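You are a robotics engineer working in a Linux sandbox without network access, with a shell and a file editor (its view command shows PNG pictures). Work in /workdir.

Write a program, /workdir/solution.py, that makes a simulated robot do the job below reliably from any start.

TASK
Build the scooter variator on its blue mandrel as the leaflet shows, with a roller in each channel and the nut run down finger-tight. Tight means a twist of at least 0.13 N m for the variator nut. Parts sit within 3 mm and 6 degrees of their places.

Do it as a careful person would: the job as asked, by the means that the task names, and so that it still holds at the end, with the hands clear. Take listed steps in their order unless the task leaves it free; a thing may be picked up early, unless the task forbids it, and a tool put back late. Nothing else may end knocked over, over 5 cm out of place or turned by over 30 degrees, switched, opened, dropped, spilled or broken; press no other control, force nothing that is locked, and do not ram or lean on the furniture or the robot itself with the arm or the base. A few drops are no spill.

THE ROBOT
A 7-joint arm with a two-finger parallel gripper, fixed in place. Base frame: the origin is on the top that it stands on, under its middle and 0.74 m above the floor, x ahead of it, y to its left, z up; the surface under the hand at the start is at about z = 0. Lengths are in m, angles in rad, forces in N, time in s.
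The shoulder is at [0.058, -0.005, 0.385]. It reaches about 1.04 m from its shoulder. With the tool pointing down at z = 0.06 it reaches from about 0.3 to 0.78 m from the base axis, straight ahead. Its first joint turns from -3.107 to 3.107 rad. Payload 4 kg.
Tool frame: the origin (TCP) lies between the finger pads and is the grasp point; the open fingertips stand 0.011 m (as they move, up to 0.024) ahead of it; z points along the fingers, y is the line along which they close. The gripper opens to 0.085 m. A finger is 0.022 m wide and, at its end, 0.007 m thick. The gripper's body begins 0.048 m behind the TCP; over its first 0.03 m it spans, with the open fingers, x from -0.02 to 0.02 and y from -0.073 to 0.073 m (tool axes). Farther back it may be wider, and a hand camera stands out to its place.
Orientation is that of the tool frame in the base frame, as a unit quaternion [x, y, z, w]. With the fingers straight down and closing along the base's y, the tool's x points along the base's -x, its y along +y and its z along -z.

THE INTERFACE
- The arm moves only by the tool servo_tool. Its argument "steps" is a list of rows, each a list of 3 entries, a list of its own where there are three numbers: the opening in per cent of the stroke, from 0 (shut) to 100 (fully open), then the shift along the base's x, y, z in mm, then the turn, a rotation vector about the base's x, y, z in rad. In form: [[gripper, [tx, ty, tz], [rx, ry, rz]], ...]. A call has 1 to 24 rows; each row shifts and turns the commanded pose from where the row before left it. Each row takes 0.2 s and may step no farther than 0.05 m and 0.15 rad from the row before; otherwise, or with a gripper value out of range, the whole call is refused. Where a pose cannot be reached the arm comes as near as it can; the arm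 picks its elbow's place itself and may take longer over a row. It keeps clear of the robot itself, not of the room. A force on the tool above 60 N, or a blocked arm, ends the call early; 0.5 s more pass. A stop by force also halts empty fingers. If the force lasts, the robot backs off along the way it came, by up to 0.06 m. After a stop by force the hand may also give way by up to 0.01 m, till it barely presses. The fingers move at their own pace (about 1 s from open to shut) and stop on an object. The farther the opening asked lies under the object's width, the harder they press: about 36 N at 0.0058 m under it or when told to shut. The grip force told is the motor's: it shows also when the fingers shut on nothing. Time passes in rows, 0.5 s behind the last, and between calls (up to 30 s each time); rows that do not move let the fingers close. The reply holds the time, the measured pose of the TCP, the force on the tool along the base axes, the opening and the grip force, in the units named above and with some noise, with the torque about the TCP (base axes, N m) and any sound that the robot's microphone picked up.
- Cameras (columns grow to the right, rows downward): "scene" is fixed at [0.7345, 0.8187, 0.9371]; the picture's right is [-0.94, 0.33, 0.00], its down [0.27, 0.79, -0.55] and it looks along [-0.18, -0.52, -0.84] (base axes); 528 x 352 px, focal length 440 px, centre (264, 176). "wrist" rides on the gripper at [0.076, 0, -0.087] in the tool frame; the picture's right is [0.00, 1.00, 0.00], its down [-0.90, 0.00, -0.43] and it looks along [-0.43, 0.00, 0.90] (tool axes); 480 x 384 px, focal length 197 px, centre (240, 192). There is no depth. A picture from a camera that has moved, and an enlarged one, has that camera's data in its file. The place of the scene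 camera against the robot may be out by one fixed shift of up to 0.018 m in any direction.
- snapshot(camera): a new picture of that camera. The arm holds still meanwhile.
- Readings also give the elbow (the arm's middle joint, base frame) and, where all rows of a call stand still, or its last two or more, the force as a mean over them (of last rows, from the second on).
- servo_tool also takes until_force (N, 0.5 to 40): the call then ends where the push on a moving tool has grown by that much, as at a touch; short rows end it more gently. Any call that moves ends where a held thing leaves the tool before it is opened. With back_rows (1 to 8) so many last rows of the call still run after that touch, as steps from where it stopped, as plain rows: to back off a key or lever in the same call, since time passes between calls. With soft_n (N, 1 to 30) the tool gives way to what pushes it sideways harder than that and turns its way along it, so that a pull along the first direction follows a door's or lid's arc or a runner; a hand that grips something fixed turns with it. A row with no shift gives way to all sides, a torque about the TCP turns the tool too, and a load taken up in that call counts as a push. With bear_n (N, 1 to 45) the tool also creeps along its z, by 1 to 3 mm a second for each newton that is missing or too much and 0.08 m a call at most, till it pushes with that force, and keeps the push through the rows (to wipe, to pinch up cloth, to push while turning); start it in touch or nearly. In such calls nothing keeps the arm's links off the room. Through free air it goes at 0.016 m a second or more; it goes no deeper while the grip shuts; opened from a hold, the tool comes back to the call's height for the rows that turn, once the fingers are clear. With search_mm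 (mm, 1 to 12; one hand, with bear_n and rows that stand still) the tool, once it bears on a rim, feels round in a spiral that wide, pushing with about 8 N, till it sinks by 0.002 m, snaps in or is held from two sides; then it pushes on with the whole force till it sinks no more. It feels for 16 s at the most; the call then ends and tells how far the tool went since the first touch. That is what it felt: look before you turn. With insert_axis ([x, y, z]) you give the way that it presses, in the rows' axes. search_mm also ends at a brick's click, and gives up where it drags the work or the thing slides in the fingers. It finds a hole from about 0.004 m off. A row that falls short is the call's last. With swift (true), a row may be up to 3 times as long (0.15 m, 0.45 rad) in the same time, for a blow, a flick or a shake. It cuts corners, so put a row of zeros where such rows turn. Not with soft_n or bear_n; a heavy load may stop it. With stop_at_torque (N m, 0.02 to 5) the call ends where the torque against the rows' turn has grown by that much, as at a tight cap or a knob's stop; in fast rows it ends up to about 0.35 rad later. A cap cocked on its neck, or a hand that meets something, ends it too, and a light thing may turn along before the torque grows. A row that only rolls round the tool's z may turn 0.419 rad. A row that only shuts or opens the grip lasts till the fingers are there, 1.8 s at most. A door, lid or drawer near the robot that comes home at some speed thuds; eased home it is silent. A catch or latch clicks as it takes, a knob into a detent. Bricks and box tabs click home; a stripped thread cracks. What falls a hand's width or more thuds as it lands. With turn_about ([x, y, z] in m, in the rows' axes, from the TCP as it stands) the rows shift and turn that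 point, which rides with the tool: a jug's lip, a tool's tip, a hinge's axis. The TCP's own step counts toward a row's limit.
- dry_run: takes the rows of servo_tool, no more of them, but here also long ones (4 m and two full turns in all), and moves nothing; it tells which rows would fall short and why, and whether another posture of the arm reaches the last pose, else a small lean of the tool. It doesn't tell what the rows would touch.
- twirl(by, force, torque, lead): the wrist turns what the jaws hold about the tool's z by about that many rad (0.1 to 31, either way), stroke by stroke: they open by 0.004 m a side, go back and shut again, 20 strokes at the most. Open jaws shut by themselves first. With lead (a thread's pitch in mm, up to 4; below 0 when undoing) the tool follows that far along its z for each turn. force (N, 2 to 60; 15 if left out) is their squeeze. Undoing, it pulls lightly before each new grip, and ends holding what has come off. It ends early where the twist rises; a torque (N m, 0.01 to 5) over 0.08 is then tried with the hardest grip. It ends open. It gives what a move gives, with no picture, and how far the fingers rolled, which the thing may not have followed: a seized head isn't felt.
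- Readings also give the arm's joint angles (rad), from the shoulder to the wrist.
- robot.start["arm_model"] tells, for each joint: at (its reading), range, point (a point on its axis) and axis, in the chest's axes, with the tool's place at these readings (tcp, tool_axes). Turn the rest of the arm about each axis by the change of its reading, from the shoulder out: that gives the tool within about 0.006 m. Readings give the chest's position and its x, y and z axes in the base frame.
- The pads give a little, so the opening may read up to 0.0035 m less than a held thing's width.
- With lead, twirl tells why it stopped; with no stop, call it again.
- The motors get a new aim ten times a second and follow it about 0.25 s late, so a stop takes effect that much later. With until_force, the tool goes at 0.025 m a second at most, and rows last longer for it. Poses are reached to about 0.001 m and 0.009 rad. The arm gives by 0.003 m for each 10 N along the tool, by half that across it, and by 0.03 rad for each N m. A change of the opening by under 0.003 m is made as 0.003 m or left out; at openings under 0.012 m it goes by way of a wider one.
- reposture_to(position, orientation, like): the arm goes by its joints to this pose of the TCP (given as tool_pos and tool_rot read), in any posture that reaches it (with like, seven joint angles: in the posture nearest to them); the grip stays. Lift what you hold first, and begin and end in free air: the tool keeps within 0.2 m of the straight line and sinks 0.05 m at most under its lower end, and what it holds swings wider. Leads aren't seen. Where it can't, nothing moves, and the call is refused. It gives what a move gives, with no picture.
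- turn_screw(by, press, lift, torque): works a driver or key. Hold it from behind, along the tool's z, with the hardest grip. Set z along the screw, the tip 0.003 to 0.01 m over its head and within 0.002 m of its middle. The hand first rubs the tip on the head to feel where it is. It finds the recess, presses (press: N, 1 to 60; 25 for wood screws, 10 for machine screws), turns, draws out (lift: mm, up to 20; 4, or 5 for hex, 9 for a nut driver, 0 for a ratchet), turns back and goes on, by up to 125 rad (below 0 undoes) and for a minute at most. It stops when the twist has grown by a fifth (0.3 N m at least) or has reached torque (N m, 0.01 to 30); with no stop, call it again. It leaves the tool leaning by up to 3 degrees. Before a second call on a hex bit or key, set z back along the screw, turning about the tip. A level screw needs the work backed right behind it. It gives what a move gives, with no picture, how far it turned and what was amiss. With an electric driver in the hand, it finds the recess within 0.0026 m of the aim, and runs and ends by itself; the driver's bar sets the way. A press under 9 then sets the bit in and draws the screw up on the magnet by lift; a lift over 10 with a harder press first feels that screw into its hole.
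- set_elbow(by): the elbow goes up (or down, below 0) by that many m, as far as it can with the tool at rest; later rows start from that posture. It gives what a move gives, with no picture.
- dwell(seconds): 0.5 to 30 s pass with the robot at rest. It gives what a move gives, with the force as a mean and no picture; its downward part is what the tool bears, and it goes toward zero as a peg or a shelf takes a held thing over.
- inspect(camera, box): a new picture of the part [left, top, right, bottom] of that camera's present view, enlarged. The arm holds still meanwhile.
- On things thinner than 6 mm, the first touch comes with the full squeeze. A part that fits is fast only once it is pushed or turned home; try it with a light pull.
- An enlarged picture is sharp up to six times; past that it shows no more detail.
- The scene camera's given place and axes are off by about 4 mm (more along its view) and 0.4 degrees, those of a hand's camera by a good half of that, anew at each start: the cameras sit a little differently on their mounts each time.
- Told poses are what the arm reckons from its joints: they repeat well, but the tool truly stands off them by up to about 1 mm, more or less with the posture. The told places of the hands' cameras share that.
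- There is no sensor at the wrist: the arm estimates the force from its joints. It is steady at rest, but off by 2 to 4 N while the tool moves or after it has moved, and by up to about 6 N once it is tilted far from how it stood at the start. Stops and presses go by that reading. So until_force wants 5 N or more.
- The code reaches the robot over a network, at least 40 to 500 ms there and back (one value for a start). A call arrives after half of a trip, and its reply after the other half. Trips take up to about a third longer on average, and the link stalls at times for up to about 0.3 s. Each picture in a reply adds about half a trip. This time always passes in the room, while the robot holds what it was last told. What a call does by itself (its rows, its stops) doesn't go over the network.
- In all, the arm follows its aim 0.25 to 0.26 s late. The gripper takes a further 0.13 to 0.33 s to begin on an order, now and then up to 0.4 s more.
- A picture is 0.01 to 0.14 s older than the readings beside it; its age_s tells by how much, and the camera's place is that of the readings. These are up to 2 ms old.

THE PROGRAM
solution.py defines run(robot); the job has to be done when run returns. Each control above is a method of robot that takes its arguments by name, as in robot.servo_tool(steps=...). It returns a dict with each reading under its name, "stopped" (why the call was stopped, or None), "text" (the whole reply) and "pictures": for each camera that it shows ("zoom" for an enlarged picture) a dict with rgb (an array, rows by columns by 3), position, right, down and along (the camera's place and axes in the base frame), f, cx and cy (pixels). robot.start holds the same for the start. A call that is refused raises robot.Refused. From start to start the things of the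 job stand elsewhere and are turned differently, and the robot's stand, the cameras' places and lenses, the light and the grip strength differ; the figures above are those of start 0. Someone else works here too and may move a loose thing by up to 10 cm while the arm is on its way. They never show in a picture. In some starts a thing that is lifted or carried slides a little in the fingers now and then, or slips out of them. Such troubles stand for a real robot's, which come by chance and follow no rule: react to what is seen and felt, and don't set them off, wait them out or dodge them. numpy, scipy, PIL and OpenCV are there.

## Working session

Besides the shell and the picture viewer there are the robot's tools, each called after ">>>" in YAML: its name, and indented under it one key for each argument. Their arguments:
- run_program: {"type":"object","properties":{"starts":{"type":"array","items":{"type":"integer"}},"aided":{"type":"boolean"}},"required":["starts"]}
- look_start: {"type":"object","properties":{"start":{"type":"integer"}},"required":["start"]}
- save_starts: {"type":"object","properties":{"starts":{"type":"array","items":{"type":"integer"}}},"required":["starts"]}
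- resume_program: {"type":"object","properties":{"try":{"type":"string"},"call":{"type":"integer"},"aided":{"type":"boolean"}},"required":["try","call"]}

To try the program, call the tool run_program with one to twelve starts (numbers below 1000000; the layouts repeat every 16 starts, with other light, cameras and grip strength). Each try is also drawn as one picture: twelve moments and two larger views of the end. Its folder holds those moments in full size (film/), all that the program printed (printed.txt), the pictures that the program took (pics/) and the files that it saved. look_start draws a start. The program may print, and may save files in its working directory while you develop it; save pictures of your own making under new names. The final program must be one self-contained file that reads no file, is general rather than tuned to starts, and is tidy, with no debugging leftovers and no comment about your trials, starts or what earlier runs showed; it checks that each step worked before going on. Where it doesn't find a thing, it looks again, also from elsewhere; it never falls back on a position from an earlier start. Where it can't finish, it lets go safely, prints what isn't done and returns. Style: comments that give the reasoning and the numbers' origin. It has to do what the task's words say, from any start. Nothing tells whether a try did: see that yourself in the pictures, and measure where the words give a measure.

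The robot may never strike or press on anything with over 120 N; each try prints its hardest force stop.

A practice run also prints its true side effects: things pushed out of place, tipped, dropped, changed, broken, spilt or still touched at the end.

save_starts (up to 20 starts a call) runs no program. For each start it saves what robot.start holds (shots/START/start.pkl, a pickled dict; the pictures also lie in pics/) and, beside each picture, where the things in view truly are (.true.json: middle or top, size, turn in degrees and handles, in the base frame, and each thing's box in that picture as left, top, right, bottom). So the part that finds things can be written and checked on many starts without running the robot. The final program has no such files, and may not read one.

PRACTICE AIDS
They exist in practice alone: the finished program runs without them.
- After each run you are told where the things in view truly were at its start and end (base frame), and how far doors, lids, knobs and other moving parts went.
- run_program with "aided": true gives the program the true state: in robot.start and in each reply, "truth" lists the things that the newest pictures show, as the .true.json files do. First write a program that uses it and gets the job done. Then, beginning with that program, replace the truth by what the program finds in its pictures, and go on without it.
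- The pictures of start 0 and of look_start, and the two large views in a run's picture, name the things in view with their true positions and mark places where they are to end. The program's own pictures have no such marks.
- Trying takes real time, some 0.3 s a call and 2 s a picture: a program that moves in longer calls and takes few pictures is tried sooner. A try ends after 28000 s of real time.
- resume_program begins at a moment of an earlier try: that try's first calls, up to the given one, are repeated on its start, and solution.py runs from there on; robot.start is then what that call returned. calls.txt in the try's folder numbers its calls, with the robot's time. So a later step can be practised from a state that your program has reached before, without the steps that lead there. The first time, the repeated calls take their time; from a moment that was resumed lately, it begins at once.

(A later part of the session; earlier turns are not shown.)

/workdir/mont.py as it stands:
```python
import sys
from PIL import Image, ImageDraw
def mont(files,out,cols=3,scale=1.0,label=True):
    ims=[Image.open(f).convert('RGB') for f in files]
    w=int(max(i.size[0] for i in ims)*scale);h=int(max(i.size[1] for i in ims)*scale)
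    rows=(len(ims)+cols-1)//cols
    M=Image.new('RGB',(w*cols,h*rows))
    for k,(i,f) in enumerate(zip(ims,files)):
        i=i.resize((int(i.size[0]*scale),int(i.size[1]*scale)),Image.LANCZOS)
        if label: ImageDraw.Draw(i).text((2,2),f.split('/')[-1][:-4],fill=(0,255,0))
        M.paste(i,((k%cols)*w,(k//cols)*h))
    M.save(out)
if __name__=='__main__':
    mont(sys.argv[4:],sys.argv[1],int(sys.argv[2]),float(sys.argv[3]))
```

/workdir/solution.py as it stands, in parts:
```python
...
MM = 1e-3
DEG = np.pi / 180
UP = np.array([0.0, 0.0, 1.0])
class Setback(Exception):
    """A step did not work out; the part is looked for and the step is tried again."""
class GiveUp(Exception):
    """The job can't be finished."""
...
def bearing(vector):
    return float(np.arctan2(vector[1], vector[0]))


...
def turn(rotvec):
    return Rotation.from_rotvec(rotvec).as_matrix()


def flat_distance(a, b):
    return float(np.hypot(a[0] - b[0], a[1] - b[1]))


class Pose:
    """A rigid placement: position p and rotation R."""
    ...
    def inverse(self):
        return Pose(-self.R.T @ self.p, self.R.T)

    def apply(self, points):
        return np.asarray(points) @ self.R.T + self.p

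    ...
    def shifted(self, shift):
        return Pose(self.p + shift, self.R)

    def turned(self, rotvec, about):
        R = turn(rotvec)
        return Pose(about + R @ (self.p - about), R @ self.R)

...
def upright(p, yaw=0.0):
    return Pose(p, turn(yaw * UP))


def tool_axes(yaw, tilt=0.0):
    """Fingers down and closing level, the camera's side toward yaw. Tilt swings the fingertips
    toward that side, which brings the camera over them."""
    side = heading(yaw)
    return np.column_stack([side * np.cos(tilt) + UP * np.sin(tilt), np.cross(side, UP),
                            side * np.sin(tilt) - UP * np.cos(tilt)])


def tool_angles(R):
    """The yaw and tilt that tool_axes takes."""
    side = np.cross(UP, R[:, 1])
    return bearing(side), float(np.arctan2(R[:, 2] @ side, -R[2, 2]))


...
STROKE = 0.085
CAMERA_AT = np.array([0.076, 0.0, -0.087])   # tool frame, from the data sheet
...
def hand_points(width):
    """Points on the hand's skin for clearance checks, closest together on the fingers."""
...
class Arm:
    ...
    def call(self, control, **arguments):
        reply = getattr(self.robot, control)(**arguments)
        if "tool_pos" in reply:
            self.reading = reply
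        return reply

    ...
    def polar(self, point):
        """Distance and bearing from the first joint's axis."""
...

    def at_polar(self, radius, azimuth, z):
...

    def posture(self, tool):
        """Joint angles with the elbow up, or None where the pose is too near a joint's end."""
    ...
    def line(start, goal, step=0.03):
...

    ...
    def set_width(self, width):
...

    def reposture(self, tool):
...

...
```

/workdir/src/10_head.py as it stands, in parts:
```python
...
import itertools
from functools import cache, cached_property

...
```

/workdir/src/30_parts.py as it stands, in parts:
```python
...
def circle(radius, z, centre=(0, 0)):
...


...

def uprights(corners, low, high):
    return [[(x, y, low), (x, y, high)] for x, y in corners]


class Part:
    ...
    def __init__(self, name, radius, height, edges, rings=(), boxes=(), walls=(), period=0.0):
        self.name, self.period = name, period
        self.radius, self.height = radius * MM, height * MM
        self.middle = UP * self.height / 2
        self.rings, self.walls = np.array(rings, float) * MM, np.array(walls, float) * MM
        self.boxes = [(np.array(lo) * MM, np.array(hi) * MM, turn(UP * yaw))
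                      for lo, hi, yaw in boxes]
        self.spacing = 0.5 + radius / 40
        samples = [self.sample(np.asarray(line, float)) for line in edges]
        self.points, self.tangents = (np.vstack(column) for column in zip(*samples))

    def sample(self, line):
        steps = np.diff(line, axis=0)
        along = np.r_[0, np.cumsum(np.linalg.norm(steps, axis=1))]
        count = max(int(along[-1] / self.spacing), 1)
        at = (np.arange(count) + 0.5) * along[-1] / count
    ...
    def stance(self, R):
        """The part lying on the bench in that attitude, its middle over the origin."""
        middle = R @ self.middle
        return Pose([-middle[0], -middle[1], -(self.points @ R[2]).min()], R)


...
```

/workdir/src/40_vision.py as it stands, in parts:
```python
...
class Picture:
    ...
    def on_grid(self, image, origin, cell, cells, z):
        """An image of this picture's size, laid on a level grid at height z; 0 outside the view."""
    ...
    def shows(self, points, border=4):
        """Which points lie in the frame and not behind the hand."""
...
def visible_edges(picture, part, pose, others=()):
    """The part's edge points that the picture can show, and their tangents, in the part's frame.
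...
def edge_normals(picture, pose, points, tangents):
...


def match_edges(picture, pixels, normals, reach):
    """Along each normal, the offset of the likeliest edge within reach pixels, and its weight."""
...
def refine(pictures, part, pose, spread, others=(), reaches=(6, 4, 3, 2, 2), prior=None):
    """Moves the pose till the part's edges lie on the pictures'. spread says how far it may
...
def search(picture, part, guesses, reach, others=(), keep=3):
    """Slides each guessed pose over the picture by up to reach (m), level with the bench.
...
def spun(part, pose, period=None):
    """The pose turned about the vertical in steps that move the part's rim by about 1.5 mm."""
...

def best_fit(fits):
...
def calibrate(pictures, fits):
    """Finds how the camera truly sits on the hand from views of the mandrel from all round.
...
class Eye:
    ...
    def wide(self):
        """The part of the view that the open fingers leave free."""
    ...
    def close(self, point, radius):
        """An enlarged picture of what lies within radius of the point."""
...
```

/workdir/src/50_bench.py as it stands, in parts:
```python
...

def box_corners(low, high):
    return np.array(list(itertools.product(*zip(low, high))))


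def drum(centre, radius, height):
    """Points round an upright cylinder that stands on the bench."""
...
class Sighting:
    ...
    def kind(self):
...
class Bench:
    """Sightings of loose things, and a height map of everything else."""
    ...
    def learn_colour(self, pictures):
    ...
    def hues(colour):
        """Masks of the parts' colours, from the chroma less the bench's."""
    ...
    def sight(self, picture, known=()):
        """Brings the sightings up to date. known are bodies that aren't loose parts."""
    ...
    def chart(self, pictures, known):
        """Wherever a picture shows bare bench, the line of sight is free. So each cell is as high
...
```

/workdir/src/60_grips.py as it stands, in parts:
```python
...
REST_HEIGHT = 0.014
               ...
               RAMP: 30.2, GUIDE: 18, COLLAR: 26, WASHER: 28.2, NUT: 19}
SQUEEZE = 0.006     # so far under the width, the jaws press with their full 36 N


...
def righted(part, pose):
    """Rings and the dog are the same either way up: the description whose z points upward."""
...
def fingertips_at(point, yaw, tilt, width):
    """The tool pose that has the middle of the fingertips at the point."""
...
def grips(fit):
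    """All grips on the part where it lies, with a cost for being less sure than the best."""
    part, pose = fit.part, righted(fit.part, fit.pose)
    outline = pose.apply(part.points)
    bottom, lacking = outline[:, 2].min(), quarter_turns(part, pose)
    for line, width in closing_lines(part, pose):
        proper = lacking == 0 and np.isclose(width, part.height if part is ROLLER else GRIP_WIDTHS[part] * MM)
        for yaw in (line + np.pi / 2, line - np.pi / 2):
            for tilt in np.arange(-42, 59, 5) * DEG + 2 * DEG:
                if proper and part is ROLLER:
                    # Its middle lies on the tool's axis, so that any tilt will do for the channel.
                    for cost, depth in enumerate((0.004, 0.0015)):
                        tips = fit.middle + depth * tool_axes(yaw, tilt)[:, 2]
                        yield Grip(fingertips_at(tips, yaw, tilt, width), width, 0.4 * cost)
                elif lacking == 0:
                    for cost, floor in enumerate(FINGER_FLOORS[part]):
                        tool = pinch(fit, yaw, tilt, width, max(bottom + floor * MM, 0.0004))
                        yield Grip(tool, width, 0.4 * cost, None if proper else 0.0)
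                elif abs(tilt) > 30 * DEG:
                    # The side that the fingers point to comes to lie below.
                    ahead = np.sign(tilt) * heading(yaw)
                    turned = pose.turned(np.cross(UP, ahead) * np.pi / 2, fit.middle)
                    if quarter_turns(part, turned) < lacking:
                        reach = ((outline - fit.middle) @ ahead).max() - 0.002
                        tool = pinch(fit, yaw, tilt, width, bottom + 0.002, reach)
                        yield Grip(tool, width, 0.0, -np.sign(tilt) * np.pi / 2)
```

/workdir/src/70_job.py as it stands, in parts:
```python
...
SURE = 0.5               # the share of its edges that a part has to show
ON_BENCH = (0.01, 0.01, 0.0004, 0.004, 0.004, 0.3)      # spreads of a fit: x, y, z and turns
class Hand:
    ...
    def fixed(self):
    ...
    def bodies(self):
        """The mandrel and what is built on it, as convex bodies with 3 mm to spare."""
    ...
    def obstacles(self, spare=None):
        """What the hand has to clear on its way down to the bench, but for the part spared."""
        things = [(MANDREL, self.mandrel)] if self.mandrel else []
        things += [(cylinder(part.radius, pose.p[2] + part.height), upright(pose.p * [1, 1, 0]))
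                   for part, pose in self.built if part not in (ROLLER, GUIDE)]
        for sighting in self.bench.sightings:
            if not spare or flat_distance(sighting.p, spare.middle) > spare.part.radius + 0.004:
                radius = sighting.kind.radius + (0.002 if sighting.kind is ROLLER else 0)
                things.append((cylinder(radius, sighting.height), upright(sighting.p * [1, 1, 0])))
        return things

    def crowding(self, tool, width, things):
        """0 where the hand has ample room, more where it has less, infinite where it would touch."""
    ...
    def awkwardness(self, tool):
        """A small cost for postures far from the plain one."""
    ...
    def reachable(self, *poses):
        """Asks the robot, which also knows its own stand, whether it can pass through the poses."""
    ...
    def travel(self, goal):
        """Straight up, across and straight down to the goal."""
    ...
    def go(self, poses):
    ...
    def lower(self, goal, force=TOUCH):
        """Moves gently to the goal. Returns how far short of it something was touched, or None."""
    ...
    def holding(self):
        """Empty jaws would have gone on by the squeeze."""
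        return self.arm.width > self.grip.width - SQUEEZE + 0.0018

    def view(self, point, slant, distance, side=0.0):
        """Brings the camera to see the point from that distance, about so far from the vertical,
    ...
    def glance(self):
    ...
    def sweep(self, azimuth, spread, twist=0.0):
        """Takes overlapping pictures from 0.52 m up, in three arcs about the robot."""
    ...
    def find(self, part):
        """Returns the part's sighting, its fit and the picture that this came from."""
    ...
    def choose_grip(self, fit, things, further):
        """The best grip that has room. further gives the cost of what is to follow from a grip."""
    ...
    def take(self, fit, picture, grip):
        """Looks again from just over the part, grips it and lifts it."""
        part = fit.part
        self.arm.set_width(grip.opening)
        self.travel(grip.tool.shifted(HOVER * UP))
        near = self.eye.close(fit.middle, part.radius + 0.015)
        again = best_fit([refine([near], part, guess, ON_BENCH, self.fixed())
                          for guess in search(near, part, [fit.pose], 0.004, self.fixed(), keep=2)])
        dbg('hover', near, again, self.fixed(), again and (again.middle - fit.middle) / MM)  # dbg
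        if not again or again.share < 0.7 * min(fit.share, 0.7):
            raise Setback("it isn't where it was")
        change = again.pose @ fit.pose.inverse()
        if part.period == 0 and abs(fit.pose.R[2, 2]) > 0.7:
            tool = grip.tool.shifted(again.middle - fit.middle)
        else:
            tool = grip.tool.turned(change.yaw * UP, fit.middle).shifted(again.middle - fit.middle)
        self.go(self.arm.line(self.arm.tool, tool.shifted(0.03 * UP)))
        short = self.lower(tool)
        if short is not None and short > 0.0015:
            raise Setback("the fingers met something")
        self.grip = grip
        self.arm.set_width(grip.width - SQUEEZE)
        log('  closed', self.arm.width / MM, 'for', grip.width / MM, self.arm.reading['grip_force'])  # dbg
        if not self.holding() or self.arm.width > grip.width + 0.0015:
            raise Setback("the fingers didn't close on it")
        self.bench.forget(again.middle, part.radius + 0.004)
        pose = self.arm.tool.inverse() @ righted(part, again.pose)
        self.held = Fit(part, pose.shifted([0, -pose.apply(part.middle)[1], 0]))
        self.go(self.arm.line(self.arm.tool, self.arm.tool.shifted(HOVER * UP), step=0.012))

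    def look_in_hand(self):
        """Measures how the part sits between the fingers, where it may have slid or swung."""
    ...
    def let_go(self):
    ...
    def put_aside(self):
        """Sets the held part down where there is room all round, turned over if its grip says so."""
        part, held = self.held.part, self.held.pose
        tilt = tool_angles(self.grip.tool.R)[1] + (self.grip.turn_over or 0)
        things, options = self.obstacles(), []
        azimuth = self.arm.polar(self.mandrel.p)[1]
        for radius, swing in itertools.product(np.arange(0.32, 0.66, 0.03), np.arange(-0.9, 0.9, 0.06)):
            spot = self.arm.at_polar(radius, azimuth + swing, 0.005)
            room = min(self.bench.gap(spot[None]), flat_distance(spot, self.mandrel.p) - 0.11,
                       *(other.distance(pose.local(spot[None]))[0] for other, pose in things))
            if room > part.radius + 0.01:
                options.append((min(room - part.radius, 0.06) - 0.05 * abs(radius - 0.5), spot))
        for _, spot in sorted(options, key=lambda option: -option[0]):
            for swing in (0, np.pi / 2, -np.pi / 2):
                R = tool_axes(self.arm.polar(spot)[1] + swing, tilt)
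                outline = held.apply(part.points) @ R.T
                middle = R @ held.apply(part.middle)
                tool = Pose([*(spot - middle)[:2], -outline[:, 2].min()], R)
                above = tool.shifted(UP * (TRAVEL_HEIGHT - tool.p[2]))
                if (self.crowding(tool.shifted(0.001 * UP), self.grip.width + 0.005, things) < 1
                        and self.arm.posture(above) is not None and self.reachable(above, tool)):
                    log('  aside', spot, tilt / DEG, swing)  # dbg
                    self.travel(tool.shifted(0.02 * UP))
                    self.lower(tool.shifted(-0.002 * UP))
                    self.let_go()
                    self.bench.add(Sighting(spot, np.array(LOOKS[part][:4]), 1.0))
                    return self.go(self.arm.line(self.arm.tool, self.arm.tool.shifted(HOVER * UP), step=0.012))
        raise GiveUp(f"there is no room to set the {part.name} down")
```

```bash
cd /workdir; cat > src/80_job.py <<'E'


# ---------------------------------------------------------------------------------------------
# The job
# ---------------------------------------------------------------------------------------------

# How high over the bench each part's underside sits when it is built in: the mandrel's shoulder
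# and then the parts' lengths. The sliding face goes round the boss.
SEATS = {DOG: 0.024, FINNED: 0.034, SHIM: 0.065, BOSS: 0.067, SLIDING: 0.067, RAMP: 0.102,
         COLLAR: 0.119, WASHER: 0.131, NUT: 0.1335}
THREAD_PITCH = 1.75      # mm, M12
NUT_TORQUE = 0.25        # N m; 0.13 is asked for


class Job(Hand):

    def find_mandrel(self):
        azimuth = self.arm.polar(self.arm.tool.p)[1]
        for swing in (0, 0.5, -0.5, 1.0, -1.0, 0.25, -0.25):
            R = tool_axes(azimuth + swing, 12 * DEG)
            tool = Pose(self.arm.at_polar(0.46, azimuth + swing, 0.52) - R @ CAMERA_AT, R)
            if swing == 0:
                self.arm.reposture(tool)
                self.bench.learn_colour([self.eye.wide()])
            elif self.reachable(tool):
                self.travel(tool)
            picture, cell = self.eye.wide(), 0.002
            origin = picture.camera.p[:2] - 250 * cell
            colour = picture.on_grid(picture.chroma - self.bench.chroma, origin, cell, 500, 0.009)
            labels, count = ndimage.label(ndimage.binary_closing(Bench.hues(colour)["blue"], iterations=6))
            fits = []
            for label in range(1, count + 1):
                cells = np.argwhere(labels == label)[:, ::-1].astype(np.float32)
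                if 0.005 < len(cells) * cell ** 2 < 0.014:         # the plate covers 0.011 m^2
                    guess = upright([*(origin + np.array(cv2.minAreaRect(cells)[0]) * cell), 0])
                    if picture.shows(drum(guess.p, 0.05, 0.03)).all():
                        fits += [refine([picture], MANDREL, pose, (0.01, 0.01, 0.01, 0.01, 0.01, 1))
                                 for pose in search(picture, MANDREL, spun(MANDREL, guess), 0.015)]
            fit = best_fit(fits)
            dbg('mandrel', picture, fit, (), len(fits))  # dbg
            if fit and fit.share > SURE:
                return upright(fit.pose.p * [1, 1, 0], fit.pose.yaw)
        raise GiveUp("the mandrel wasn't found")

    def map_bench(self, pictures):
        self.bench.sightings = []
        for picture in pictures:
            picture.camera = picture.told @ self.eye.mount
            self.bench.sight(picture, self.bodies())
        self.bench.chart(pictures, self.bodies())

    def calibrate_camera(self):
        """Looks at the mandrel with the hand turned every way, from near and far."""
        azimuth, pictures, fits = self.arm.polar(self.mandrel.p)[1], [], []
        aim = self.mandrel.p + MANDREL.middle
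        for swing, tilt, distance in ((0, 25, 0.27), (70, 25, 0.35), (140, 0, 0.28), (100, 0, 0.22),
                                      (0, 0, 0.35), (0, -15, 0.22), (-100, 0, 0.22), (-140, 0, 0.28),
                                      (-70, 25, 0.35), (0, 10, 0.23)):
            R = tool_axes(azimuth + swing * DEG, tilt * DEG)
            tool = Pose(aim - R @ (CAMERA_AT + distance * self.eye.told.R[:, 2]), R)
            if self.crowding(tool, STROKE, self.obstacles()) > 0 or not self.reachable(tool):
                continue
            self.travel(tool)
            picture = self.eye.close(aim, 0.085)
            fit = best_fit([refine([picture], MANDREL, pose, (0.01, 0.01, 0.01, 0.01, 0.01, 0.1))
                            for pose in search(picture, MANDREL, [self.mandrel], 0.02)])
            dbg('calib', picture, fit, (), '')  # dbg
            if fit and fit.share > SURE:
                pictures.append(picture)
                fits.append(fit)
        if len(fits) < 4:
            raise GiveUp("the mandrel can't be made out")
        self.eye.mount, self.mandrel = calibrate(pictures, fits)
        log('mount', self.eye.mount.p / MM, Rotation.from_matrix(self.eye.mount.R).as_rotvec() / MM, 'mandrel', self.mandrel.p / MM, self.mandrel.yaw / DEG, len(fits))  # dbg

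    def get_bearings(self):
        self.mandrel = self.find_mandrel()
        pictures = self.sweep(self.arm.polar(self.mandrel.p)[1], 55 * DEG)
        self.bench.learn_colour(pictures)
        self.map_bench(pictures)
        self.calibrate_camera()
        self.map_bench(pictures)
        dbg_map(self)  # dbg

    def pose_of(self, part):
        return next(pose for other, pose in self.built if other is part)

    def note(self, part, pose):
        self.built = [(other, where) for other, where in self.built if other is not part] + [(part, pose)]

    def seats(self, part):
        """The poses in which the part may be built in next."""
        if part in (ROLLER, GUIDE):
            face = self.pose_of(SLIDING)
            if part is ROLLER:
                local = [upright([0, 0, 0], (30 + 60 * k) * DEG) @ Pose([0.0305, 0.0075, 0.0195], turn([np.pi / 2, 0, 0]))
                         for k in range(6)]
            else:
                local = [upright([0, 0, 0], 120 * k * DEG) @ Pose([0.0476, 0, 0.0308]) for k in range(3)]
            filled = [pose.apply(part.middle) for other, pose in self.built if other is part]
            return [face @ pose for pose in local
                    if all(flat_distance((face @ pose).apply(part.middle), p) > 0.012 for p in filled)]
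        if part is SLIDING:
            # The leaflet's view from above has one post over the middle of the plate's far side.
            away = self.mandrel.R[:, 1] * np.sign(self.mandrel.R[:, 1] @ (self.mandrel.p - self.arm.shoulder))
            yaws = bearing(away) + np.arange(3) * 120 * DEG
        elif part is RAMP:
            yaws = self.pose_of(SLIDING).yaw + np.arange(3) * 120 * DEG
        else:
            yaws = np.arange(12) * 30 * DEG
        return [upright(self.mandrel.p + SEATS[part] * UP, yaw) for yaw in yaws]

    def placings(self, part, held, width):
        """For a part held so: (cost, its seat, the tool's pose to let go in), best first."""
        options = []
        for seat in self.seats(part)[:1 if part is GUIDE else None]:
            if part is ROLLER:
                middle = seat.apply(part.middle)
                # The fingers are too wide for the channel and stop 1.5 mm over its ribs.
                tips = np.array([*middle[:2], self.pose_of(SLIDING).p[2] + 0.0232])
                tools = [fingertips_at(tips, bearing(middle - self.mandrel.p) + swing, 0.0, width)
                         for swing in (0, np.pi)]
            else:
                tools = [seat @ held.inverse()]
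            for tool in tools:
                points, fall = self.mandrel.local(tool.apply(hand_points(width))), 0.0
                points = points[np.hypot(points[:, 0], points[:, 1]) < 0.02]
                # The palm must not come down on the shaft; the part slides the rest of the way.
                while len(points) and MANDREL.distance(points + fall * UP).min() < 0.0012:
                    fall += 0.002
                tool = tool.shifted((fall + 0.002 * (fall > 0)) * UP)
                cost = self.crowding(tool, width + 0.005, []) + self.awkwardness(tool) + 10 * fall
                if part in (ROLLER, GUIDE) and fall or self.arm.posture(tool.shifted(0.1 * UP)) is None:
                    cost = np.inf
                options.append((cost, seat, tool))
        return sorted(options, key=lambda option: option[0])

    def fetch(self, part):
        """Ends holding the part so that it can be built in."""
        while True:
            sighting, fit, picture = self.find(part)
            things = self.obstacles(spare=fit) + self.rest_under(fit, picture)
            pose = righted(part, fit.pose)

            def further(grip):
                if grip.turn_over is not None:
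                    return 0.0
                if part is NUT and abs(tool_angles(grip.tool.R)[1]) > 1 * DEG:
                    return np.inf
                return self.placings(part, grip.tool.inverse() @ pose, grip.width)[0][0]

            grip = self.choose_grip(fit, things, further)
            if not grip:
                sighting.setbacks += 2
                raise Setback("there is no room for the fingers")
            self.take(fit, picture, grip)
            if grip.turn_over is None:
                return
            self.put_aside()

    def rest_under(self, fit, picture):
        """Shim and washer lie on two rails, which the fingers have to stay beside."""
        if fit.part not in (SHIM, WASHER) or fit.pose.p[2] < REST_HEIGHT / 2:
            return []
        cover = [(fit.part, fit.pose)]
        guesses = spun(REST, upright(fit.pose.p * [1, 1, 0]))
        rest = best_fit([refine([picture], REST, pose, ON_BENCH, cover)
                         for pose in search(picture, REST, guesses, 0.003, cover)])
        dbg('rest', picture, rest, cover, rest.pose.yaw / DEG)  # dbg
        return [(REST, rest.pose)]

    def put_in(self):
        """Lowers the held part into its place and lets go. Returns that place."""
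        part = self.held.part
        cost, seat, tool = self.placings(part, self.held.pose, self.grip.width)[0]
        entry = seat.p[2] + 0.014 if part in (ROLLER, GUIDE) else self.mandrel.p[2] + MANDREL.height
        self.travel(tool.shifted(UP * (entry + 0.012 - (tool @ self.held.pose).p[2])))
        for attempt in range(6):
            self.look_in_hand()
            here = self.arm.tool
            _, seat, tool = min(self.placings(part, self.held.pose, self.grip.width), key=lambda option: (
                np.linalg.norm(option[2].R - here.R) + 100 * flat_distance(option[2].p, here.p)))
            lowest = (tool @ self.held.pose).p[2]
            self.go(self.arm.line(here, tool.shifted(UP * (entry + 0.005 - lowest))))
            onto_seat = part is not ROLLER and abs(lowest - seat.p[2]) < 1e-4
            short = self.lower(tool.shifted(-0.002 * UP * onto_seat))
            reached = (self.arm.tool @ self.held.pose).p[2]
            log('  reached', (reached - seat.p[2]) / MM, 'over seat; planned', (lowest - seat.p[2]) / MM)  # dbg
            if short is None or reached < lowest + 0.002 or part is NUT:
                break
            self.go(self.arm.line(self.arm.tool, self.arm.tool.shifted(UP * (entry + 0.012 - reached)), step=0.01))
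        else:
            raise Setback("it won't go into its place")
        if part is NUT:
            return seat
        self.let_go()
        self.back_off()
        return seat

    def back_off(self):
        """Straight up till the fingertips are over the shaft."""
        tool = self.arm.tool
        self.go(self.arm.line(tool, tool.shifted(UP * max(0.19 - tool.p[2], 0.02)), step=0.015))

    def check(self, part, seat):
        """Looks at the part from aslant, where height shows. Returns its fit."""
        self.view(seat.apply(part.middle), 40 * DEG if part not in (ROLLER, GUIDE) else 20 * DEG, 0.24)
        picture = self.eye.close(seat.apply(part.middle), part.radius + 0.02)
        guesses = [seat.shifted(UP * dz) for dz in np.arange(-0.003, 0.012, 0.0015)]
        if part in (SLIDING, RAMP, DOG, NUT):
            guesses = [guess.turned(UP * angle * DEG, seat.p) for guess in guesses for angle in range(-12, 13, 3)]
        spread = (0.0005, 0.0005, 0.003, 0.01, 0.01, 0.1) if part not in (ROLLER, GUIDE) else (0.003, 0.003, 0.003, 0.1, 0.1, 0.1)
        fit = best_fit([refine([picture], part, guess, spread, self.fixed())
                        for guess in search(picture, part, guesses, 0.001 if part is not ROLLER else 0.005, self.fixed(), keep=4)])
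        dbg('check', picture, fit, self.fixed(), seat.local(fit.middle) / MM - part.middle / MM, Rotation.from_matrix(fit.pose.R @ seat.R.T).as_rotvec() / DEG)  # dbg
        return fit

    def tighten(self):
        for _ in range(4):
            reply = self.arm.call("twirl", by=31.0, force=15.0, torque=NUT_TORQUE, lead=THREAD_PITCH)
            log('twirl', reply['text'])  # dbg
            if reply["stopped"]:
                break
        self.held = None
        self.arm.opening = 100 * 0.03 / STROKE
        self.back_off()

    def recover(self):
        if self.held and self.holding():
            self.back_off()
            self.put_aside()
        else:
            self.held = None
            self.arm.set_width(max(self.arm.width + 0.006, 0.02))
            self.back_off()

    def build_in(self, part):
        for attempt in range(4):
            try:
                log('==', part.name, attempt, 't', self.arm.reading['time'])  # dbg
                self.fetch(part)
                seat = self.put_in()
                if part is NUT:
                    self.tighten()
                self.arm.set_width(STROKE)
                fit = self.check(part, seat)
                self.built.append((part, upright(seat.p, fit.pose.yaw) if part in (SLIDING, RAMP) else seat))
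                return
            except Setback as setback:
                print(f"{part.name}: {setback}")
                log('SETBACK', setback)  # dbg
                self.recover()
                self.arm.set_width(STROKE)
        raise GiveUp(f"the {part.name} couldn't be built in")


ORDER = [DOG, FINNED, SHIM, BOSS, SLIDING, *[ROLLER] * 6, RAMP, *[GUIDE] * 3, COLLAR, WASHER, NUT]


def run(robot):
    job = Job(robot)
    try:
        job.get_bearings()
        for part in ORDER:
            job.build_in(part)
        job.travel(job.arm.tool.shifted(0.1 * UP))
        print("The variator is built.")
    except GiveUp as reason:
        print(f"Not finished: {reason}")
E
cat > dev/hooks.py <<'E'


# ---- development hooks ----
import time as _time
_N = [0]
def _fmt(x):
    if isinstance(x, np.ndarray): return '[' + ' '.join('%.1f' % v if abs(v) >= 1 or v == 0 else '%.2f' % v for v in x.ravel()) + ']'
    if isinstance(x, (float, np.floating)): return '%.3g' % x if abs(x) < 100 else '%.0f' % x
    return str(x)
def log(*a):
    with open('log.txt', 'a') as f: f.write(' '.join(_fmt(x) for x in a) + '\n')
def dbg(tag, pic, fit, others, *extra):
    import pickle
    _N[0] += 1
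    name = 'd%03d_%s_%s' % (_N[0], tag, fit.part.name.split()[0] if fit else 'none')
    im = pic.rgb.astype(np.uint8).copy()
    if fit:
        P, T = visible_edges(pic, fit.part, fit.pose, others)
        if len(P):
            px, n = edge_normals(pic, fit.pose, P, T); o, su = match_edges(pic, px, n, 3)
            for u, a, b in zip(px, o, su):
                cv2.circle(im, (int(round(u[0])), int(round(u[1]))), 1, (0, 255, 0) if b > 0.5 and abs(a) < 1.6 else (255, 0, 255), -1)
    cv2.imwrite(name + '.jpg', im[..., ::-1])
    pickle.dump(dict(jpg=cv2.imencode('.png', pic.rgb.astype(np.uint8))[1], told=(pic.told.p, pic.told.R), camera=(pic.camera.p, pic.camera.R), tool=(pic.tool.p, pic.tool.R), f=pic.f, centre=pic.centre, width=pic.width,
                     fit=fit and (fit.part.name, fit.pose.p, fit.pose.R), others=[(p.name, w.p, w.R) for p, w in others]), open(name + '.pkl', 'wb'))
    log(' ', name, *((fit.share, 'at', fit.middle / MM) if fit else ()), *extra)
def dbg_map(job):
    B = job.bench
    im = cv2.applyColorMap((np.sqrt(B.heights / WALL) * 255).astype(np.uint8), cv2.COLORMAP_JET)
    im = cv2.resize(im, None, fx=2, fy=2, interpolation=cv2.INTER_NEAREST)
    for x in B.sightings: cv2.circle(im, tuple(np.round((x.p[:2] - B.ORIGIN) / B.CELL * 2).astype(int).tolist()), int(x.kind.radius / B.CELL * 2), (255, 255, 255), 1)
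    cv2.imwrite('map.png', im[::-1][60:760, 250:880])
    log('sightings', [(s.kind.name.split()[0], int(s.p[0] / MM), int(s.p[1] / MM)) for s in B.sightings])
E
cat > build.sh <<'E'
#!/bin/sh
# ./build.sh        -> development build (with logs)
# ./build.sh final  -> the tidy final program
cd /workdir
if [ "$1" = final ]; then cat src/*.py | grep -v '# dbg$' > solution.py
else cat src/*.py dev/hooks.py $1 > solution.py; fi
python -m py_compile solution.py && wc -l solution.py
E
chmod +x build.sh; ./build.sh
```

```text
1677 solution.py
```

>>> run_program:
  starts: [1,2]

```text
start 1: the program ran to its end; ended at 650 s after 425 calls; force stops 0; side effects: none; picture: runs/010_start1/film.png
truly, at the start (base frame, m): starter dog middle [0.52, 0.28, 0.005], turned -23.0 degrees; finned drive face middle [0.619, 0.505, 0.016], turned -105.0 degrees; copper shim middle [0.456, 0.199, 0.015], turned -154.0 degrees; long drive boss middle [0.689, 0.303, 0.018], turned 172.0 degrees; sliding face middle [0.808, 0.336, 0.021], turned -133.0 degrees; roller weight middle [0.635, -0.004, 0.01], turned 52.0 degrees; roller weight middle [0.553, -0.144, 0.01], turned -134.0 degrees; roller weight middle [0.607, 0.328, 0.01], turned -145.0 degrees; roller weight middle [0.446, 0.061, 0.01], turned -168.0 degrees; roller weight middle [0.686, 0.155, 0.01], turned 18.0 degrees; roller weight middle [0.72, 0.027, 0.01], turned 61.0 degrees; ramp plate middle [0.554, 0.08, 0.009], turned 142.0 degrees; slide guide middle [0.458, 0.319, 0.008], turned -92.0 degrees; slide guide middle [0.349, 0.133, 0.008], turned -169.0 degrees; slide guide middle [0.544, -0.052, 0.008], turned -152.0 degrees; spacer collar middle [0.333, 0.069, 0.006], turned 176.0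 degrees
truly, at the end (base frame, m): starter dog middle [0.633, 0.215, 0.029], turned -46.0 degrees; finned drive face middle [0.619, 0.505, 0.016], turned -105.0 degrees; copper shim middle [0.456, 0.199, 0.015], turned -154.0 degrees; long drive boss middle [0.689, 0.303, 0.018], turned 172.0 degrees; sliding face middle [0.808, 0.336, 0.021], turned -133.0 degrees; roller weight middle [0.635, -0.004, 0.01], turned 52.0 degrees; roller weight middle [0.553, -0.144, 0.01], turned -134.0 degrees; roller weight middle [0.607, 0.328, 0.01], turned -145.0 degrees; roller weight middle [0.446, 0.061, 0.01], turned -168.0 degrees; roller weight middle [0.686, 0.155, 0.01], turned 18.0 degrees; roller weight middle [0.72, 0.027, 0.01], turned 61.0 degrees; ramp plate middle [0.554, 0.08, 0.009], turned 142.0 degrees; slide guide middle [0.458, 0.319, 0.008], turned -92.0 degrees; slide guide middle [0.349, 0.133, 0.008], turned -169.0 degrees; slide guide middle [0.544, -0.052, 0.008], turned -152.0 degrees; spacer collar middle [0.333, 0.069, 0.006], turned 176.0 degrees
starter dog: stopped in row 4: the held thing left the tool; the commanded pose is now the measured one
Not finished: no finned drive face was found

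start 2: the program crashed; ended at 35 s after 22 calls; force stops 0; side effects: none; picture: runs/010_start2/film.png
truly, at the start (base frame, m): starter dog middle [0.115, 0.531, 0.005], turned -157.0 degrees; finned drive face middle [0.089, 0.732, 0.016], turned -105.0 degrees; copper shim middle [0.205, 0.445, 0.015], turned -90.0 degrees; long drive boss middle [0.28, 0.66, 0.018], turned -4.0 degrees; sliding face middle [0.425, 0.771, 0.021], turned 13.0 degrees; roller weight middle [0.314, 0.276, 0.01], turned 126.0 degrees; roller weight middle [0.203, 0.624, 0.01], turned -10.0 degrees; roller weight middle [0.211, 0.72, 0.01], turned 56.0 degrees; roller weight middle [0.37, 0.623, 0.01], turned -128.0 degrees; roller weight middle [0.169, 0.255, 0.01], turned -112.0 degrees; roller weight middle [0.374, 0.494, 0.01], turned 117.0 degrees; ramp plate middle [0.299, 0.411, 0.009], turned 90.0 degrees; slide guide middle [0.216, 0.499, 0.008], turned -179.0 degrees; slide guide middle [0.417, 0.283, 0.008], turned 103.0 degrees; slide guide middle [0.376, 0.297, 0.008], turned 153.0 degrees; spacer collar middle [0.091, 0.426, 0.006], turned -58.0 degrees
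truly, at the end (base frame, m): starter dog middle [0.115, 0.531, 0.005], turned -157.0 degrees; finned drive face middle [0.089, 0.732, 0.016], turned -105.0 degrees; copper shim middle [0.205, 0.445, 0.015], turned -90.0 degrees; long drive boss middle [0.28, 0.66, 0.018], turned -4.0 degrees; sliding face middle [0.425, 0.771, 0.021], turned 13.0 degrees; roller weight middle [0.314, 0.276, 0.01], turned 126.0 degrees; roller weight middle [0.203, 0.624, 0.01], turned -10.0 degrees; roller weight middle [0.211, 0.72, 0.01], turned 56.0 degrees; roller weight middle [0.37, 0.623, 0.01], turned -128.0 degrees; roller weight middle [0.169, 0.255, 0.01], turned -112.0 degrees; roller weight middle [0.374, 0.494, 0.01], turned 117.0 degrees; ramp plate middle [0.299, 0.411, 0.009], turned 90.0 degrees; slide guide middle [0.216, 0.499, 0.008], turned -179.0 degrees; slide guide middle [0.417, 0.283, 0.008], turned 103.0 degrees; slide guide middle [0.376, 0.297, 0.008], turned 153.0 degrees; spacer collar middle [0.091, 0.426, 0.006], turned -58.0 degrees
Traceback (most recent call last):
  File "solution.py", line 1638, in run
    job.get_bearings()
    ~~~~~~~~~~~~~~~~^^
  File "solution.py", line 1453, in get_bearings
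    pictures = self.sweep(self.arm.polar(self.mandrel.p)[1], 55 * DEG)
  File "solution.py", line 1226, in sweep
    self.travel(tool)
    ~~~~~~~~~~~^^^^^^
  File "solution.py", line 1171, in travel
    self.go([*self.arm.line(start, first), *across, *self.arm.line(last, goal)])
    ~~~~~~~^^^^^^^^^^^^^^^^^^^^^^^^^^^^^^^^^^^^^^^^^^^^^^^^^^^^^^^^^^^^^^^^^^^^^
  File "solution.py", line 1180, in go
    raise Setback("the arm fell short of its aim")
<run_path>.Setback: the arm fell short of its aim
```

```bash
cd /workdir; grep -v '^  go' runs/010_start1/log.txt | cut -c1-260 | head -50; grep '^  go' runs/010_start1/log.txt | sed -n '14,40p'; tail -4 runs/010_start2/log.txt; tail -3 runs/010_start2/calls.txt | cut -c1-300
```

```text
  d001_mandrel_mandrel 0.936 at [629.8 215.2 72.8] 3
  d002_calib_mandrel 0.941 at [630.4 216.1 73.9] 
  d003_calib_mandrel 0.941 at [630.9 213.4 73.6] 
  d004_calib_mandrel 0.904 at [633.2 213.6 74.5] 
  d005_calib_mandrel 0.918 at [632.1 214.2 74.6] 
  d006_calib_mandrel 0.898 at [630.7 216.6 75.2] 
  d007_calib_mandrel 0.897 at [633.7 216.8 74.2] 
  d008_calib_mandrel 0.915 at [634.6 215.9 74.0] 
  d009_calib_mandrel 0.94 at [632.9 218.0 73.4] 
  d010_calib_mandrel 0.909 at [631.2 216.3 74.9] 
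mount [0.24 -0.84 -0.67] [3.0 4.4 -2.6] mandrel [632.7 215.4 -0.22] 45.1 9
sightings [('spacer', 333, 68), ('slide', 349, 132), ('roller', 445, 60), ('roller', 553, -145), ('drive', 175, -462), ('drive', 297, -340), ('washer', 243, -524), ('drive', 142, -182), ('slide', 544, -51), ('copper', 455, 198), ('washer', 401, 172), ('slide',
== starter dog 0 t 110
  d011_find_starter 0.887 at [519.2 280.4 5.4] []
  grip cost 0.543 yaw/tilt -13.7 0 open 0.0574 turn None r 0.538
  d012_hover_starter 0.847 at [519.4 280.8 6.2] [0.26 0.41 0.89]
  lower None miss [-0.61 -0.16 -0.56] [-0.8, -1.0, -1.2]
  closed 44.1 for 45.4 19.9
SETBACK stopped in row 4: the held thing left the tool; the commanded pose is now the measured one
== starter dog 1 t 139
  d013_find_starter 0.805 at [519.4 278.8 5.2] []
  grip cost 0.542 yaw/tilt 12.5 0 open 0.0574 turn None r 0.537
  d014_hover_starter 0.817 at [519.4 279.2 6.2] [0.02 0.38 1.0]
  lower None miss [1.5 -0.22 0.17] [-1.2, -2.1, -0.6]
  closed 44.1 for 45.4 19.4
  d015_hand_starter 0.845 at [632.2 215.1 162.9] [0.40 -0.01 0.54] [0.37 0.34 0.74]
  lower stopped in row 14: the force on the tool changed by as much as was asked; the commanded pose now lies on the row's line, as far along as the tool got miss [0.04 -0.22 11.7] [0.5, -1.7, -0.1]
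  reached 65.7 over seat; planned 54
  d016_hand_starter 0.818 at [632.7 214.5 163.5] [0.88 -0.00 0.08] [-0.26 1.4 2.5]
  lower None miss [0.23 0.37 -1.7] [1.3, -2.2, -1.3]
  reached 52.3 over seat; planned 54
  d017_check_starter 0.894 at [632.0 215.1 30.1] [-0.73 -0.27 1.3] [-0.09 -0.36 -5.3]
== finned drive face 0 t 248
  d018_find_finned 0.433 at [621.8 507.8 6.0] [('sliding face', np.float64(0.15), np.float64(-657.962))]
  d019_find_finned 0.588 at [811.4 337.7 4.5] [('sliding face', np.float64(0.62), np.float64(726.721))]
  d020_find_finned 0.447 at [618.7 502.4 6.2] [('sliding face', np.float64(0.15), np.float64(-677.492))]
  d021_find_finned 0.665 at [807.2 334.8 6.2] [('sliding face', np.float64(0.63), np.float64(729.205))]
  d022_find_finned 0.467 at [616.0 505.3 6.2] [('sliding face', np.float64(0.15), np.float64(-668.536))]
  d023_find_finned 0.67 at [807.2 334.9 6.1] [('sliding face', np.float64(0.63), np.float64(741.125))]
  d024_find_finned 0.419 at [621.4 507.8 6.0] [('sliding face', np.float64(0.15), np.float64(-671.343))]
  d025_find_finned 0.531 at [811.1 334.5 4.9] [('sliding face', np.float64(0.64), np.float64(797.335))]
  go 6 miss [-0.13 -0.01 -0.37] 0.407
  go 6 miss [-0.14 0.03 0.43] 0.657
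  go 12 miss [0.68 -1.0 -0.92] 0.379
  go 12 miss [-0.55 0.57 0.18] 0.247
  go 12 miss [-0.43 0.66 0.02] 0.311
  go 9 miss [-0.10 -0.37 -0.54] 0.234
  go 17 miss [0.51 0.39 0.25] 0.261
  go 17 miss [0.20 0.40 0.06] 0.342
  go 9 miss [0.29 -0.56 0.82] 0.229
  go 13 miss [-0.71 -1.2 -0.72] 0.281
  go 12 miss [0.48 0.43 0.56] 0.299
  go 8 miss [-0.12 0.66 0.20] 0.38
  go 11 miss [-0.55 -0.35 0.13] 0.271
  go 1 miss [0.39 0.04 -0.06] 0.3
  go 9 miss [0.20 0.30 0.70] 0
  go 22 miss [-0.96 -0.17 -0.90] 0.529
  go 7 miss [0.69 -0.01 0.40] 0.616
  go 7 miss [-0.43 0.04 0.30] 0.197
  go 7 miss [-0.42 0.04 -0.50] 0.219
  go 7 miss [0.64 -0.46 -0.20] 0.325
  go 7 miss [0.52 0.48 0.08] 0.349
  go 6 miss [-0.35 -0.59 0.48] 0.329
  go 6 miss [0.37 0.38 -0.02] 0.351
  go 6 miss [-0.30 -0.13 -0.52] 0.221
  go 6 miss [-0.53 0.08 0.68] 0.176
  go 7 miss [0.89 0.12 -0.77] 0.0637
  go 7 miss [-0.60 0.35 1.0] 0.225
  go 7 miss [0.24 0.93 -0.20] 0.512
  go 7 miss [-0.52 -0.64 -0.30] 0.421
  go 7 miss [0.28 -0.12 0.30] 0.162
  go 7 miss [-24.6 -58.6 4.9] 5.66
20 28.7 s dry_run
21 29.1 s dry_run
22 34.7 s servo_tool
```

```bash
cd /workdir; python mont.py pics/a.png 3 1 runs/010_start1/d01[125789]*.jpg
```

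```text
(no output)
```

View /workdir/pics/a.png

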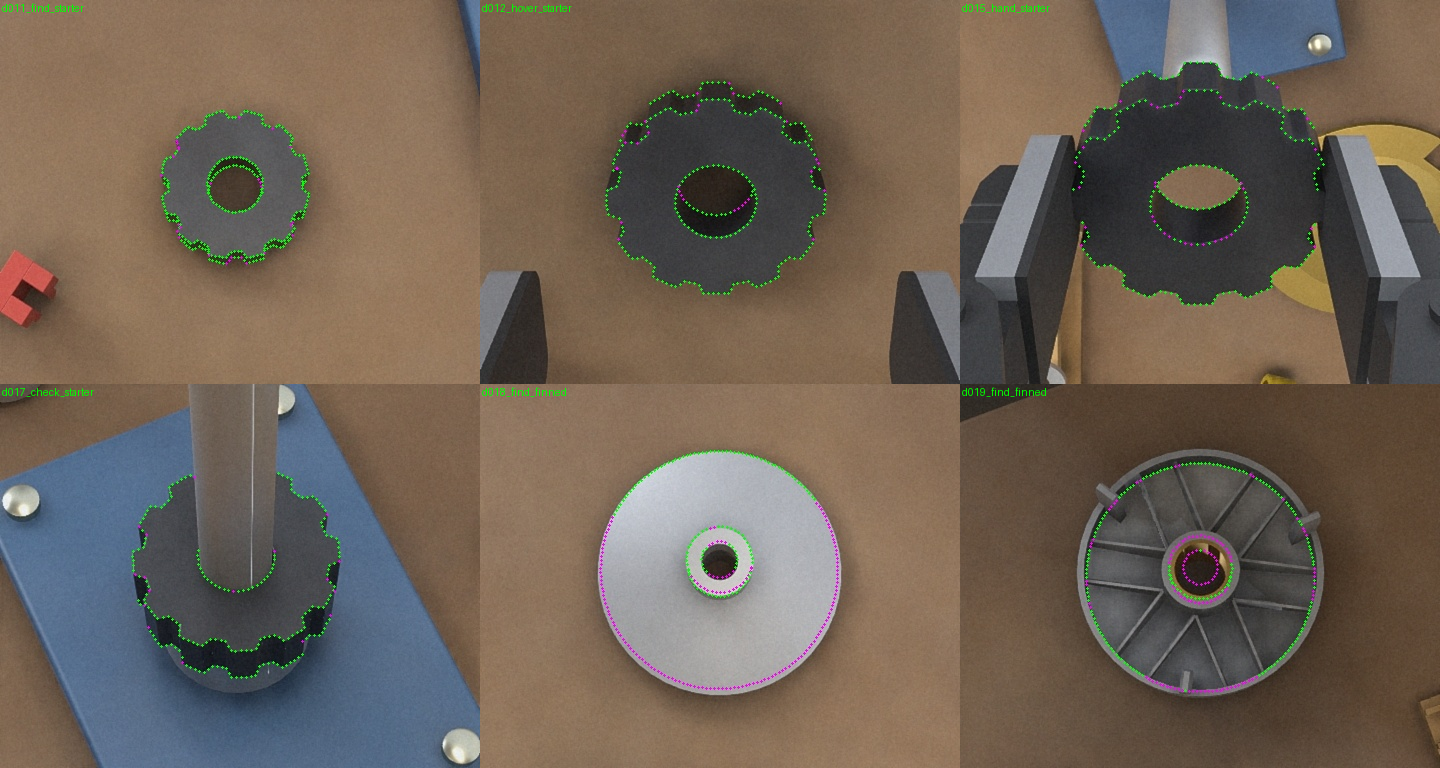

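```bash
cd /workdir; python - <<'E'
def sub(p,*pairs):
    s=open(p).read()
    for a,b in pairs:
        assert a in s,(p,a); s=s.replace(a,b)
    open(p,'w').write(s)
sub('src/30_parts.py',
('''        self.points, self.tangents = (np.vstack(column) for column in zip(*samples))
''','''        self.points, self.tangents = (np.vstack(column) for column in zip(*samples))
        self.corners = np.vstack(
            [circle(r, z) for _, below, above, low, high in self.rings
             for r, z in ((below, low), (above, high))]
            + [box_corners(low, high) @ R.T for low, high, R in self.boxes])
'''),
("-(self.points @ R[2]).min()","-(self.corners @ R[2]).min()"),
('''def uprights(''','''def box_corners(low, high):
    return np.array(list(itertools.product(*zip(low, high))))


def uprights('''))
sub('src/50_bench.py',('''def box_corners(low, high):
    return np.array(list(itertools.product(*zip(low, high))))


''',''))
sub('src/60_grips.py',("pose.apply(part.points)","pose.apply(part.corners)"),("SQUEEZE = 0.006     # so far under the width, the jaws press with their full 36 N\n",""))
sub('src/70_job.py',("held.apply(part.points)","held.apply(part.corners)"),
("self.arm.set_width(grip.width - SQUEEZE)","self.arm.set_width(0.0)"),
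('''"""Empty jaws would have gone on by the squeeze."""
        return self.arm.width > self.grip.width - SQUEEZE + 0.0018''','''"""The pads give by up to 3.5 mm; empty jaws go on shutting."""
        return self.arm.width > self.grip.width - 0.004'''),
('''                    self.travel(tool)
                    pictures.append(self.glance())''','''                    with suppress(Setback):      # a picture from short of the aim will do as well
                        self.travel(tool)
                    pictures.append(self.glance())'''))
sub('src/10_head.py',("from functools","from contextlib import suppress\nfrom functools"))
E
cat > dev/sub.py <<'E'
def sub(p,*pairs):
    p='/workdir/src/'+p; s=open(p).read()
    for a,b in pairs:
        assert a in s,(p,a); s=s.replace(a,b)
    open(p,'w').write(s)
def between(p,a,b,new):
    p='/workdir/src/'+p; s=open(p).read(); i=s.index(a); j=s.index(b,i) if b else len(s)
    open(p,'w').write(s[:i]+new+s[j:])
E
./build.sh
```

```text
1682 solution.py
```

>>> run_program:
  starts: [1,2]

```text
start 1: the program ran to its end; ended at 1375 s after 692 calls; force stops 0; side effects: none; picture: runs/011_start1/film.png
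truly, at the start (base frame, m): starter dog middle [0.52, 0.28, 0.005], turned -23.0 degrees; finned drive face middle [0.619, 0.505, 0.016], turned -105.0 degrees; copper shim middle [0.456, 0.199, 0.015], turned -154.0 degrees; long drive boss middle [0.689, 0.303, 0.018], turned 172.0 degrees; sliding face middle [0.808, 0.336, 0.021], turned -133.0 degrees; roller weight middle [0.635, -0.004, 0.01], turned 52.0 degrees; roller weight middle [0.553, -0.144, 0.01], turned -134.0 degrees; roller weight middle [0.607, 0.328, 0.01], turned -145.0 degrees; roller weight middle [0.446, 0.061, 0.01], turned -168.0 degrees; roller weight middle [0.686, 0.155, 0.01], turned 18.0 degrees; roller weight middle [0.72, 0.027, 0.01], turned 61.0 degrees; ramp plate middle [0.554, 0.08, 0.009], turned 142.0 degrees; slide guide middle [0.458, 0.319, 0.008], turned -92.0 degrees; slide guide middle [0.349, 0.133, 0.008], turned -169.0 degrees; slide guide middle [0.544, -0.052, 0.008], turned -152.0 degrees; spacer collar middle [0.333, 0.069, 0.006], turned 176.0 degrees
truly, at the end (base frame, m): finned drive face middle [0.633, 0.216, 0.05], turned -137.0 degrees; sliding face middle [0.633, 0.215, 0.088], turned -150.0 degrees; ramp plate middle [0.633, 0.216, 0.107], turned 93.0 degrees; slide guide middle [0.666, 0.181, 0.109], turned -46.0 degrees; slide guide middle [0.588, 0.204, 0.109], turned -168.0 degrees; slide guide middle [0.649, 0.26, 0.109], turned 70.0 degrees; spacer collar middle [0.633, 0.215, 0.121], turned 176.0 degrees; steel washer middle [0.633, 0.215, 0.128], turned -150.0 degrees; variator nut middle [0.675, 0.362, 0.007], turned -178.0 degrees; shim rest middle [0.429, 0.186, 0.007], turned -154.0 degrees; roller holder middle [0.735, 0.12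, 0.004], turned -135.0 degrees
finned drive face: it isn't where it was
slide guide: it won't go into its place
slide guide: it won't go into its place
slide guide: it won't go into its place
nut: there is no room for the fingers
nut: there is no room for the fingers
nut: there is no room for the fingers
nut: there is no room for the fingers
Not finished: the nut couldn't be built in

start 2: the program crashed; ended at 521 s after 299 calls; force stops 0; side effects: vr roller3 is still touched; picture: runs/011_start2/film.png
truly, at the start (base frame, m): starter dog middle [0.115, 0.531, 0.005], turned -157.0 degrees; finned drive face middle [0.089, 0.732, 0.016], turned -105.0 degrees; copper shim middle [0.205, 0.445, 0.015], turned -90.0 degrees; long drive boss middle [0.28, 0.66, 0.018], turned -4.0 degrees; sliding face middle [0.425, 0.771, 0.021], turned 13.0 degrees; roller weight middle [0.314, 0.276, 0.01], turned 126.0 degrees; roller weight middle [0.203, 0.624, 0.01], turned -10.0 degrees; roller weight middle [0.211, 0.72, 0.01], turned 56.0 degrees; roller weight middle [0.37, 0.623, 0.01], turned -128.0 degrees; roller weight middle [0.169, 0.255, 0.01], turned -112.0 degrees; roller weight middle [0.374, 0.494, 0.01], turned 117.0 degrees; ramp plate middle [0.299, 0.411, 0.009], turned 90.0 degrees; slide guide middle [0.216, 0.499, 0.008], turned -179.0 degrees; slide guide middle [0.417, 0.283, 0.008], turned 103.0 degrees; slide guide middle [0.376, 0.297, 0.008], turned 153.0 degrees; spacer collar middle [0.091, 0.426, 0.006], turned -58.0 degrees
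truly, at the end (base frame, m): finned drive face middle [0.295, 0.55, 0.05], turned -134.0 degrees; long drive boss middle [0.295, 0.55, 0.085], turned -22.0 degrees; sliding face middle [0.295, 0.55, 0.088], turned 30.0 degrees; roller weight middle [0.295, 0.522, 0.088], turned 90.0 degrees; roller weight middle [0.272, 0.536, 0.088], turned 30.0 degrees; roller weight middle [0.211, 0.72, 0.01], turned 56.0 degrees; roller weight middle [0.332, 0.601, 0.212], turned -92.0 degrees; roller weight middle [0.319, 0.564, 0.088], turned -150.0 degrees; roller weight middle [0.295, 0.577, 0.088], turned 90.0 degrees; ramp plate middle [0.299, 0.411, 0.009], turned 90.0 degrees; slide guide middle [0.216, 0.499, 0.008], turned -179.0 degrees; slide guide middle [0.417, 0.283, 0.008], turned 103.0 degrees; spacer collar middle [0.091, 0.426, 0.006], turned -58.0 degrees; steel washer middle [0.205, 0.385, 0.015], turned -90.0 degrees; variator nut middle [0.48, 0.265, 0.007], turned 25.0 degrees; roller holder middle [0.435, 0.555, 0.004], turned -90.0 degrees
starter dog: it isn't where it was
roller: the arm fell short of its aim
Traceback (most recent call last):
  File "solution.py", line 1622, in build_in
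    seat = self.put_in()
  File "solution.py", line 1557, in put_in
    self.travel(tool.shifted(UP * (entry + 0.012 - (tool @ self.held.pose).p[2])))
    ~~~~~~~~~~~^^^^^^^^^^^^^^^^^^^^^^^^^^^^^^^^^^^^^^^^^^^^^^^^^^^^^^^^^^^^^^^^^^^
  File "solution.py", line 1175, in travel
    self.go([*self.arm.line(start, first), *across, *self.arm.line(last, goal)])
    ~~~~~~~^^^^^^^^^^^^^^^^^^^^^^^^^^^^^^^^^^^^^^^^^^^^^^^^^^^^^^^^^^^^^^^^^^^^^
  File "solution.py", line 1184, in go
    raise Setback("the arm fell short of its aim")
<run_path>.Setback: the arm fell short of its aim

During handling of the above exception, another exception occurred:

Traceback (most recent call last):
  File "solution.py", line 1645, in run
    job.build_in(part)
    ~~~~~~~~~~~~^^^^^^
  File "solution.py", line 1632, in build_in
    self.recover()
    ~~~~~~~~~~~~^^
  File "solution.py", line 1610, in recover
    self.back_off()
    ~~~~~~~~~~~~~^^
  File "solution.py", line 1583, in back_off
    self.go(self.arm.line(tool, tool.shifted(UP * max(0.19 - tool.p[2], 0.02)), step=0.015))
    ~~~~~~~^^^^^^^^^^^^^^^^^^^^^^^^^^^^^^^^^^^^^^^^^^^^^^^^^^^^^^^^^^^^^^^^^^^^^^^^^^^^^^^^^
  File "solution.py", line 1184, in go
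    raise Setback("the arm fell short of its aim")
<run_path>.Setback: the arm fell short of its aim
```

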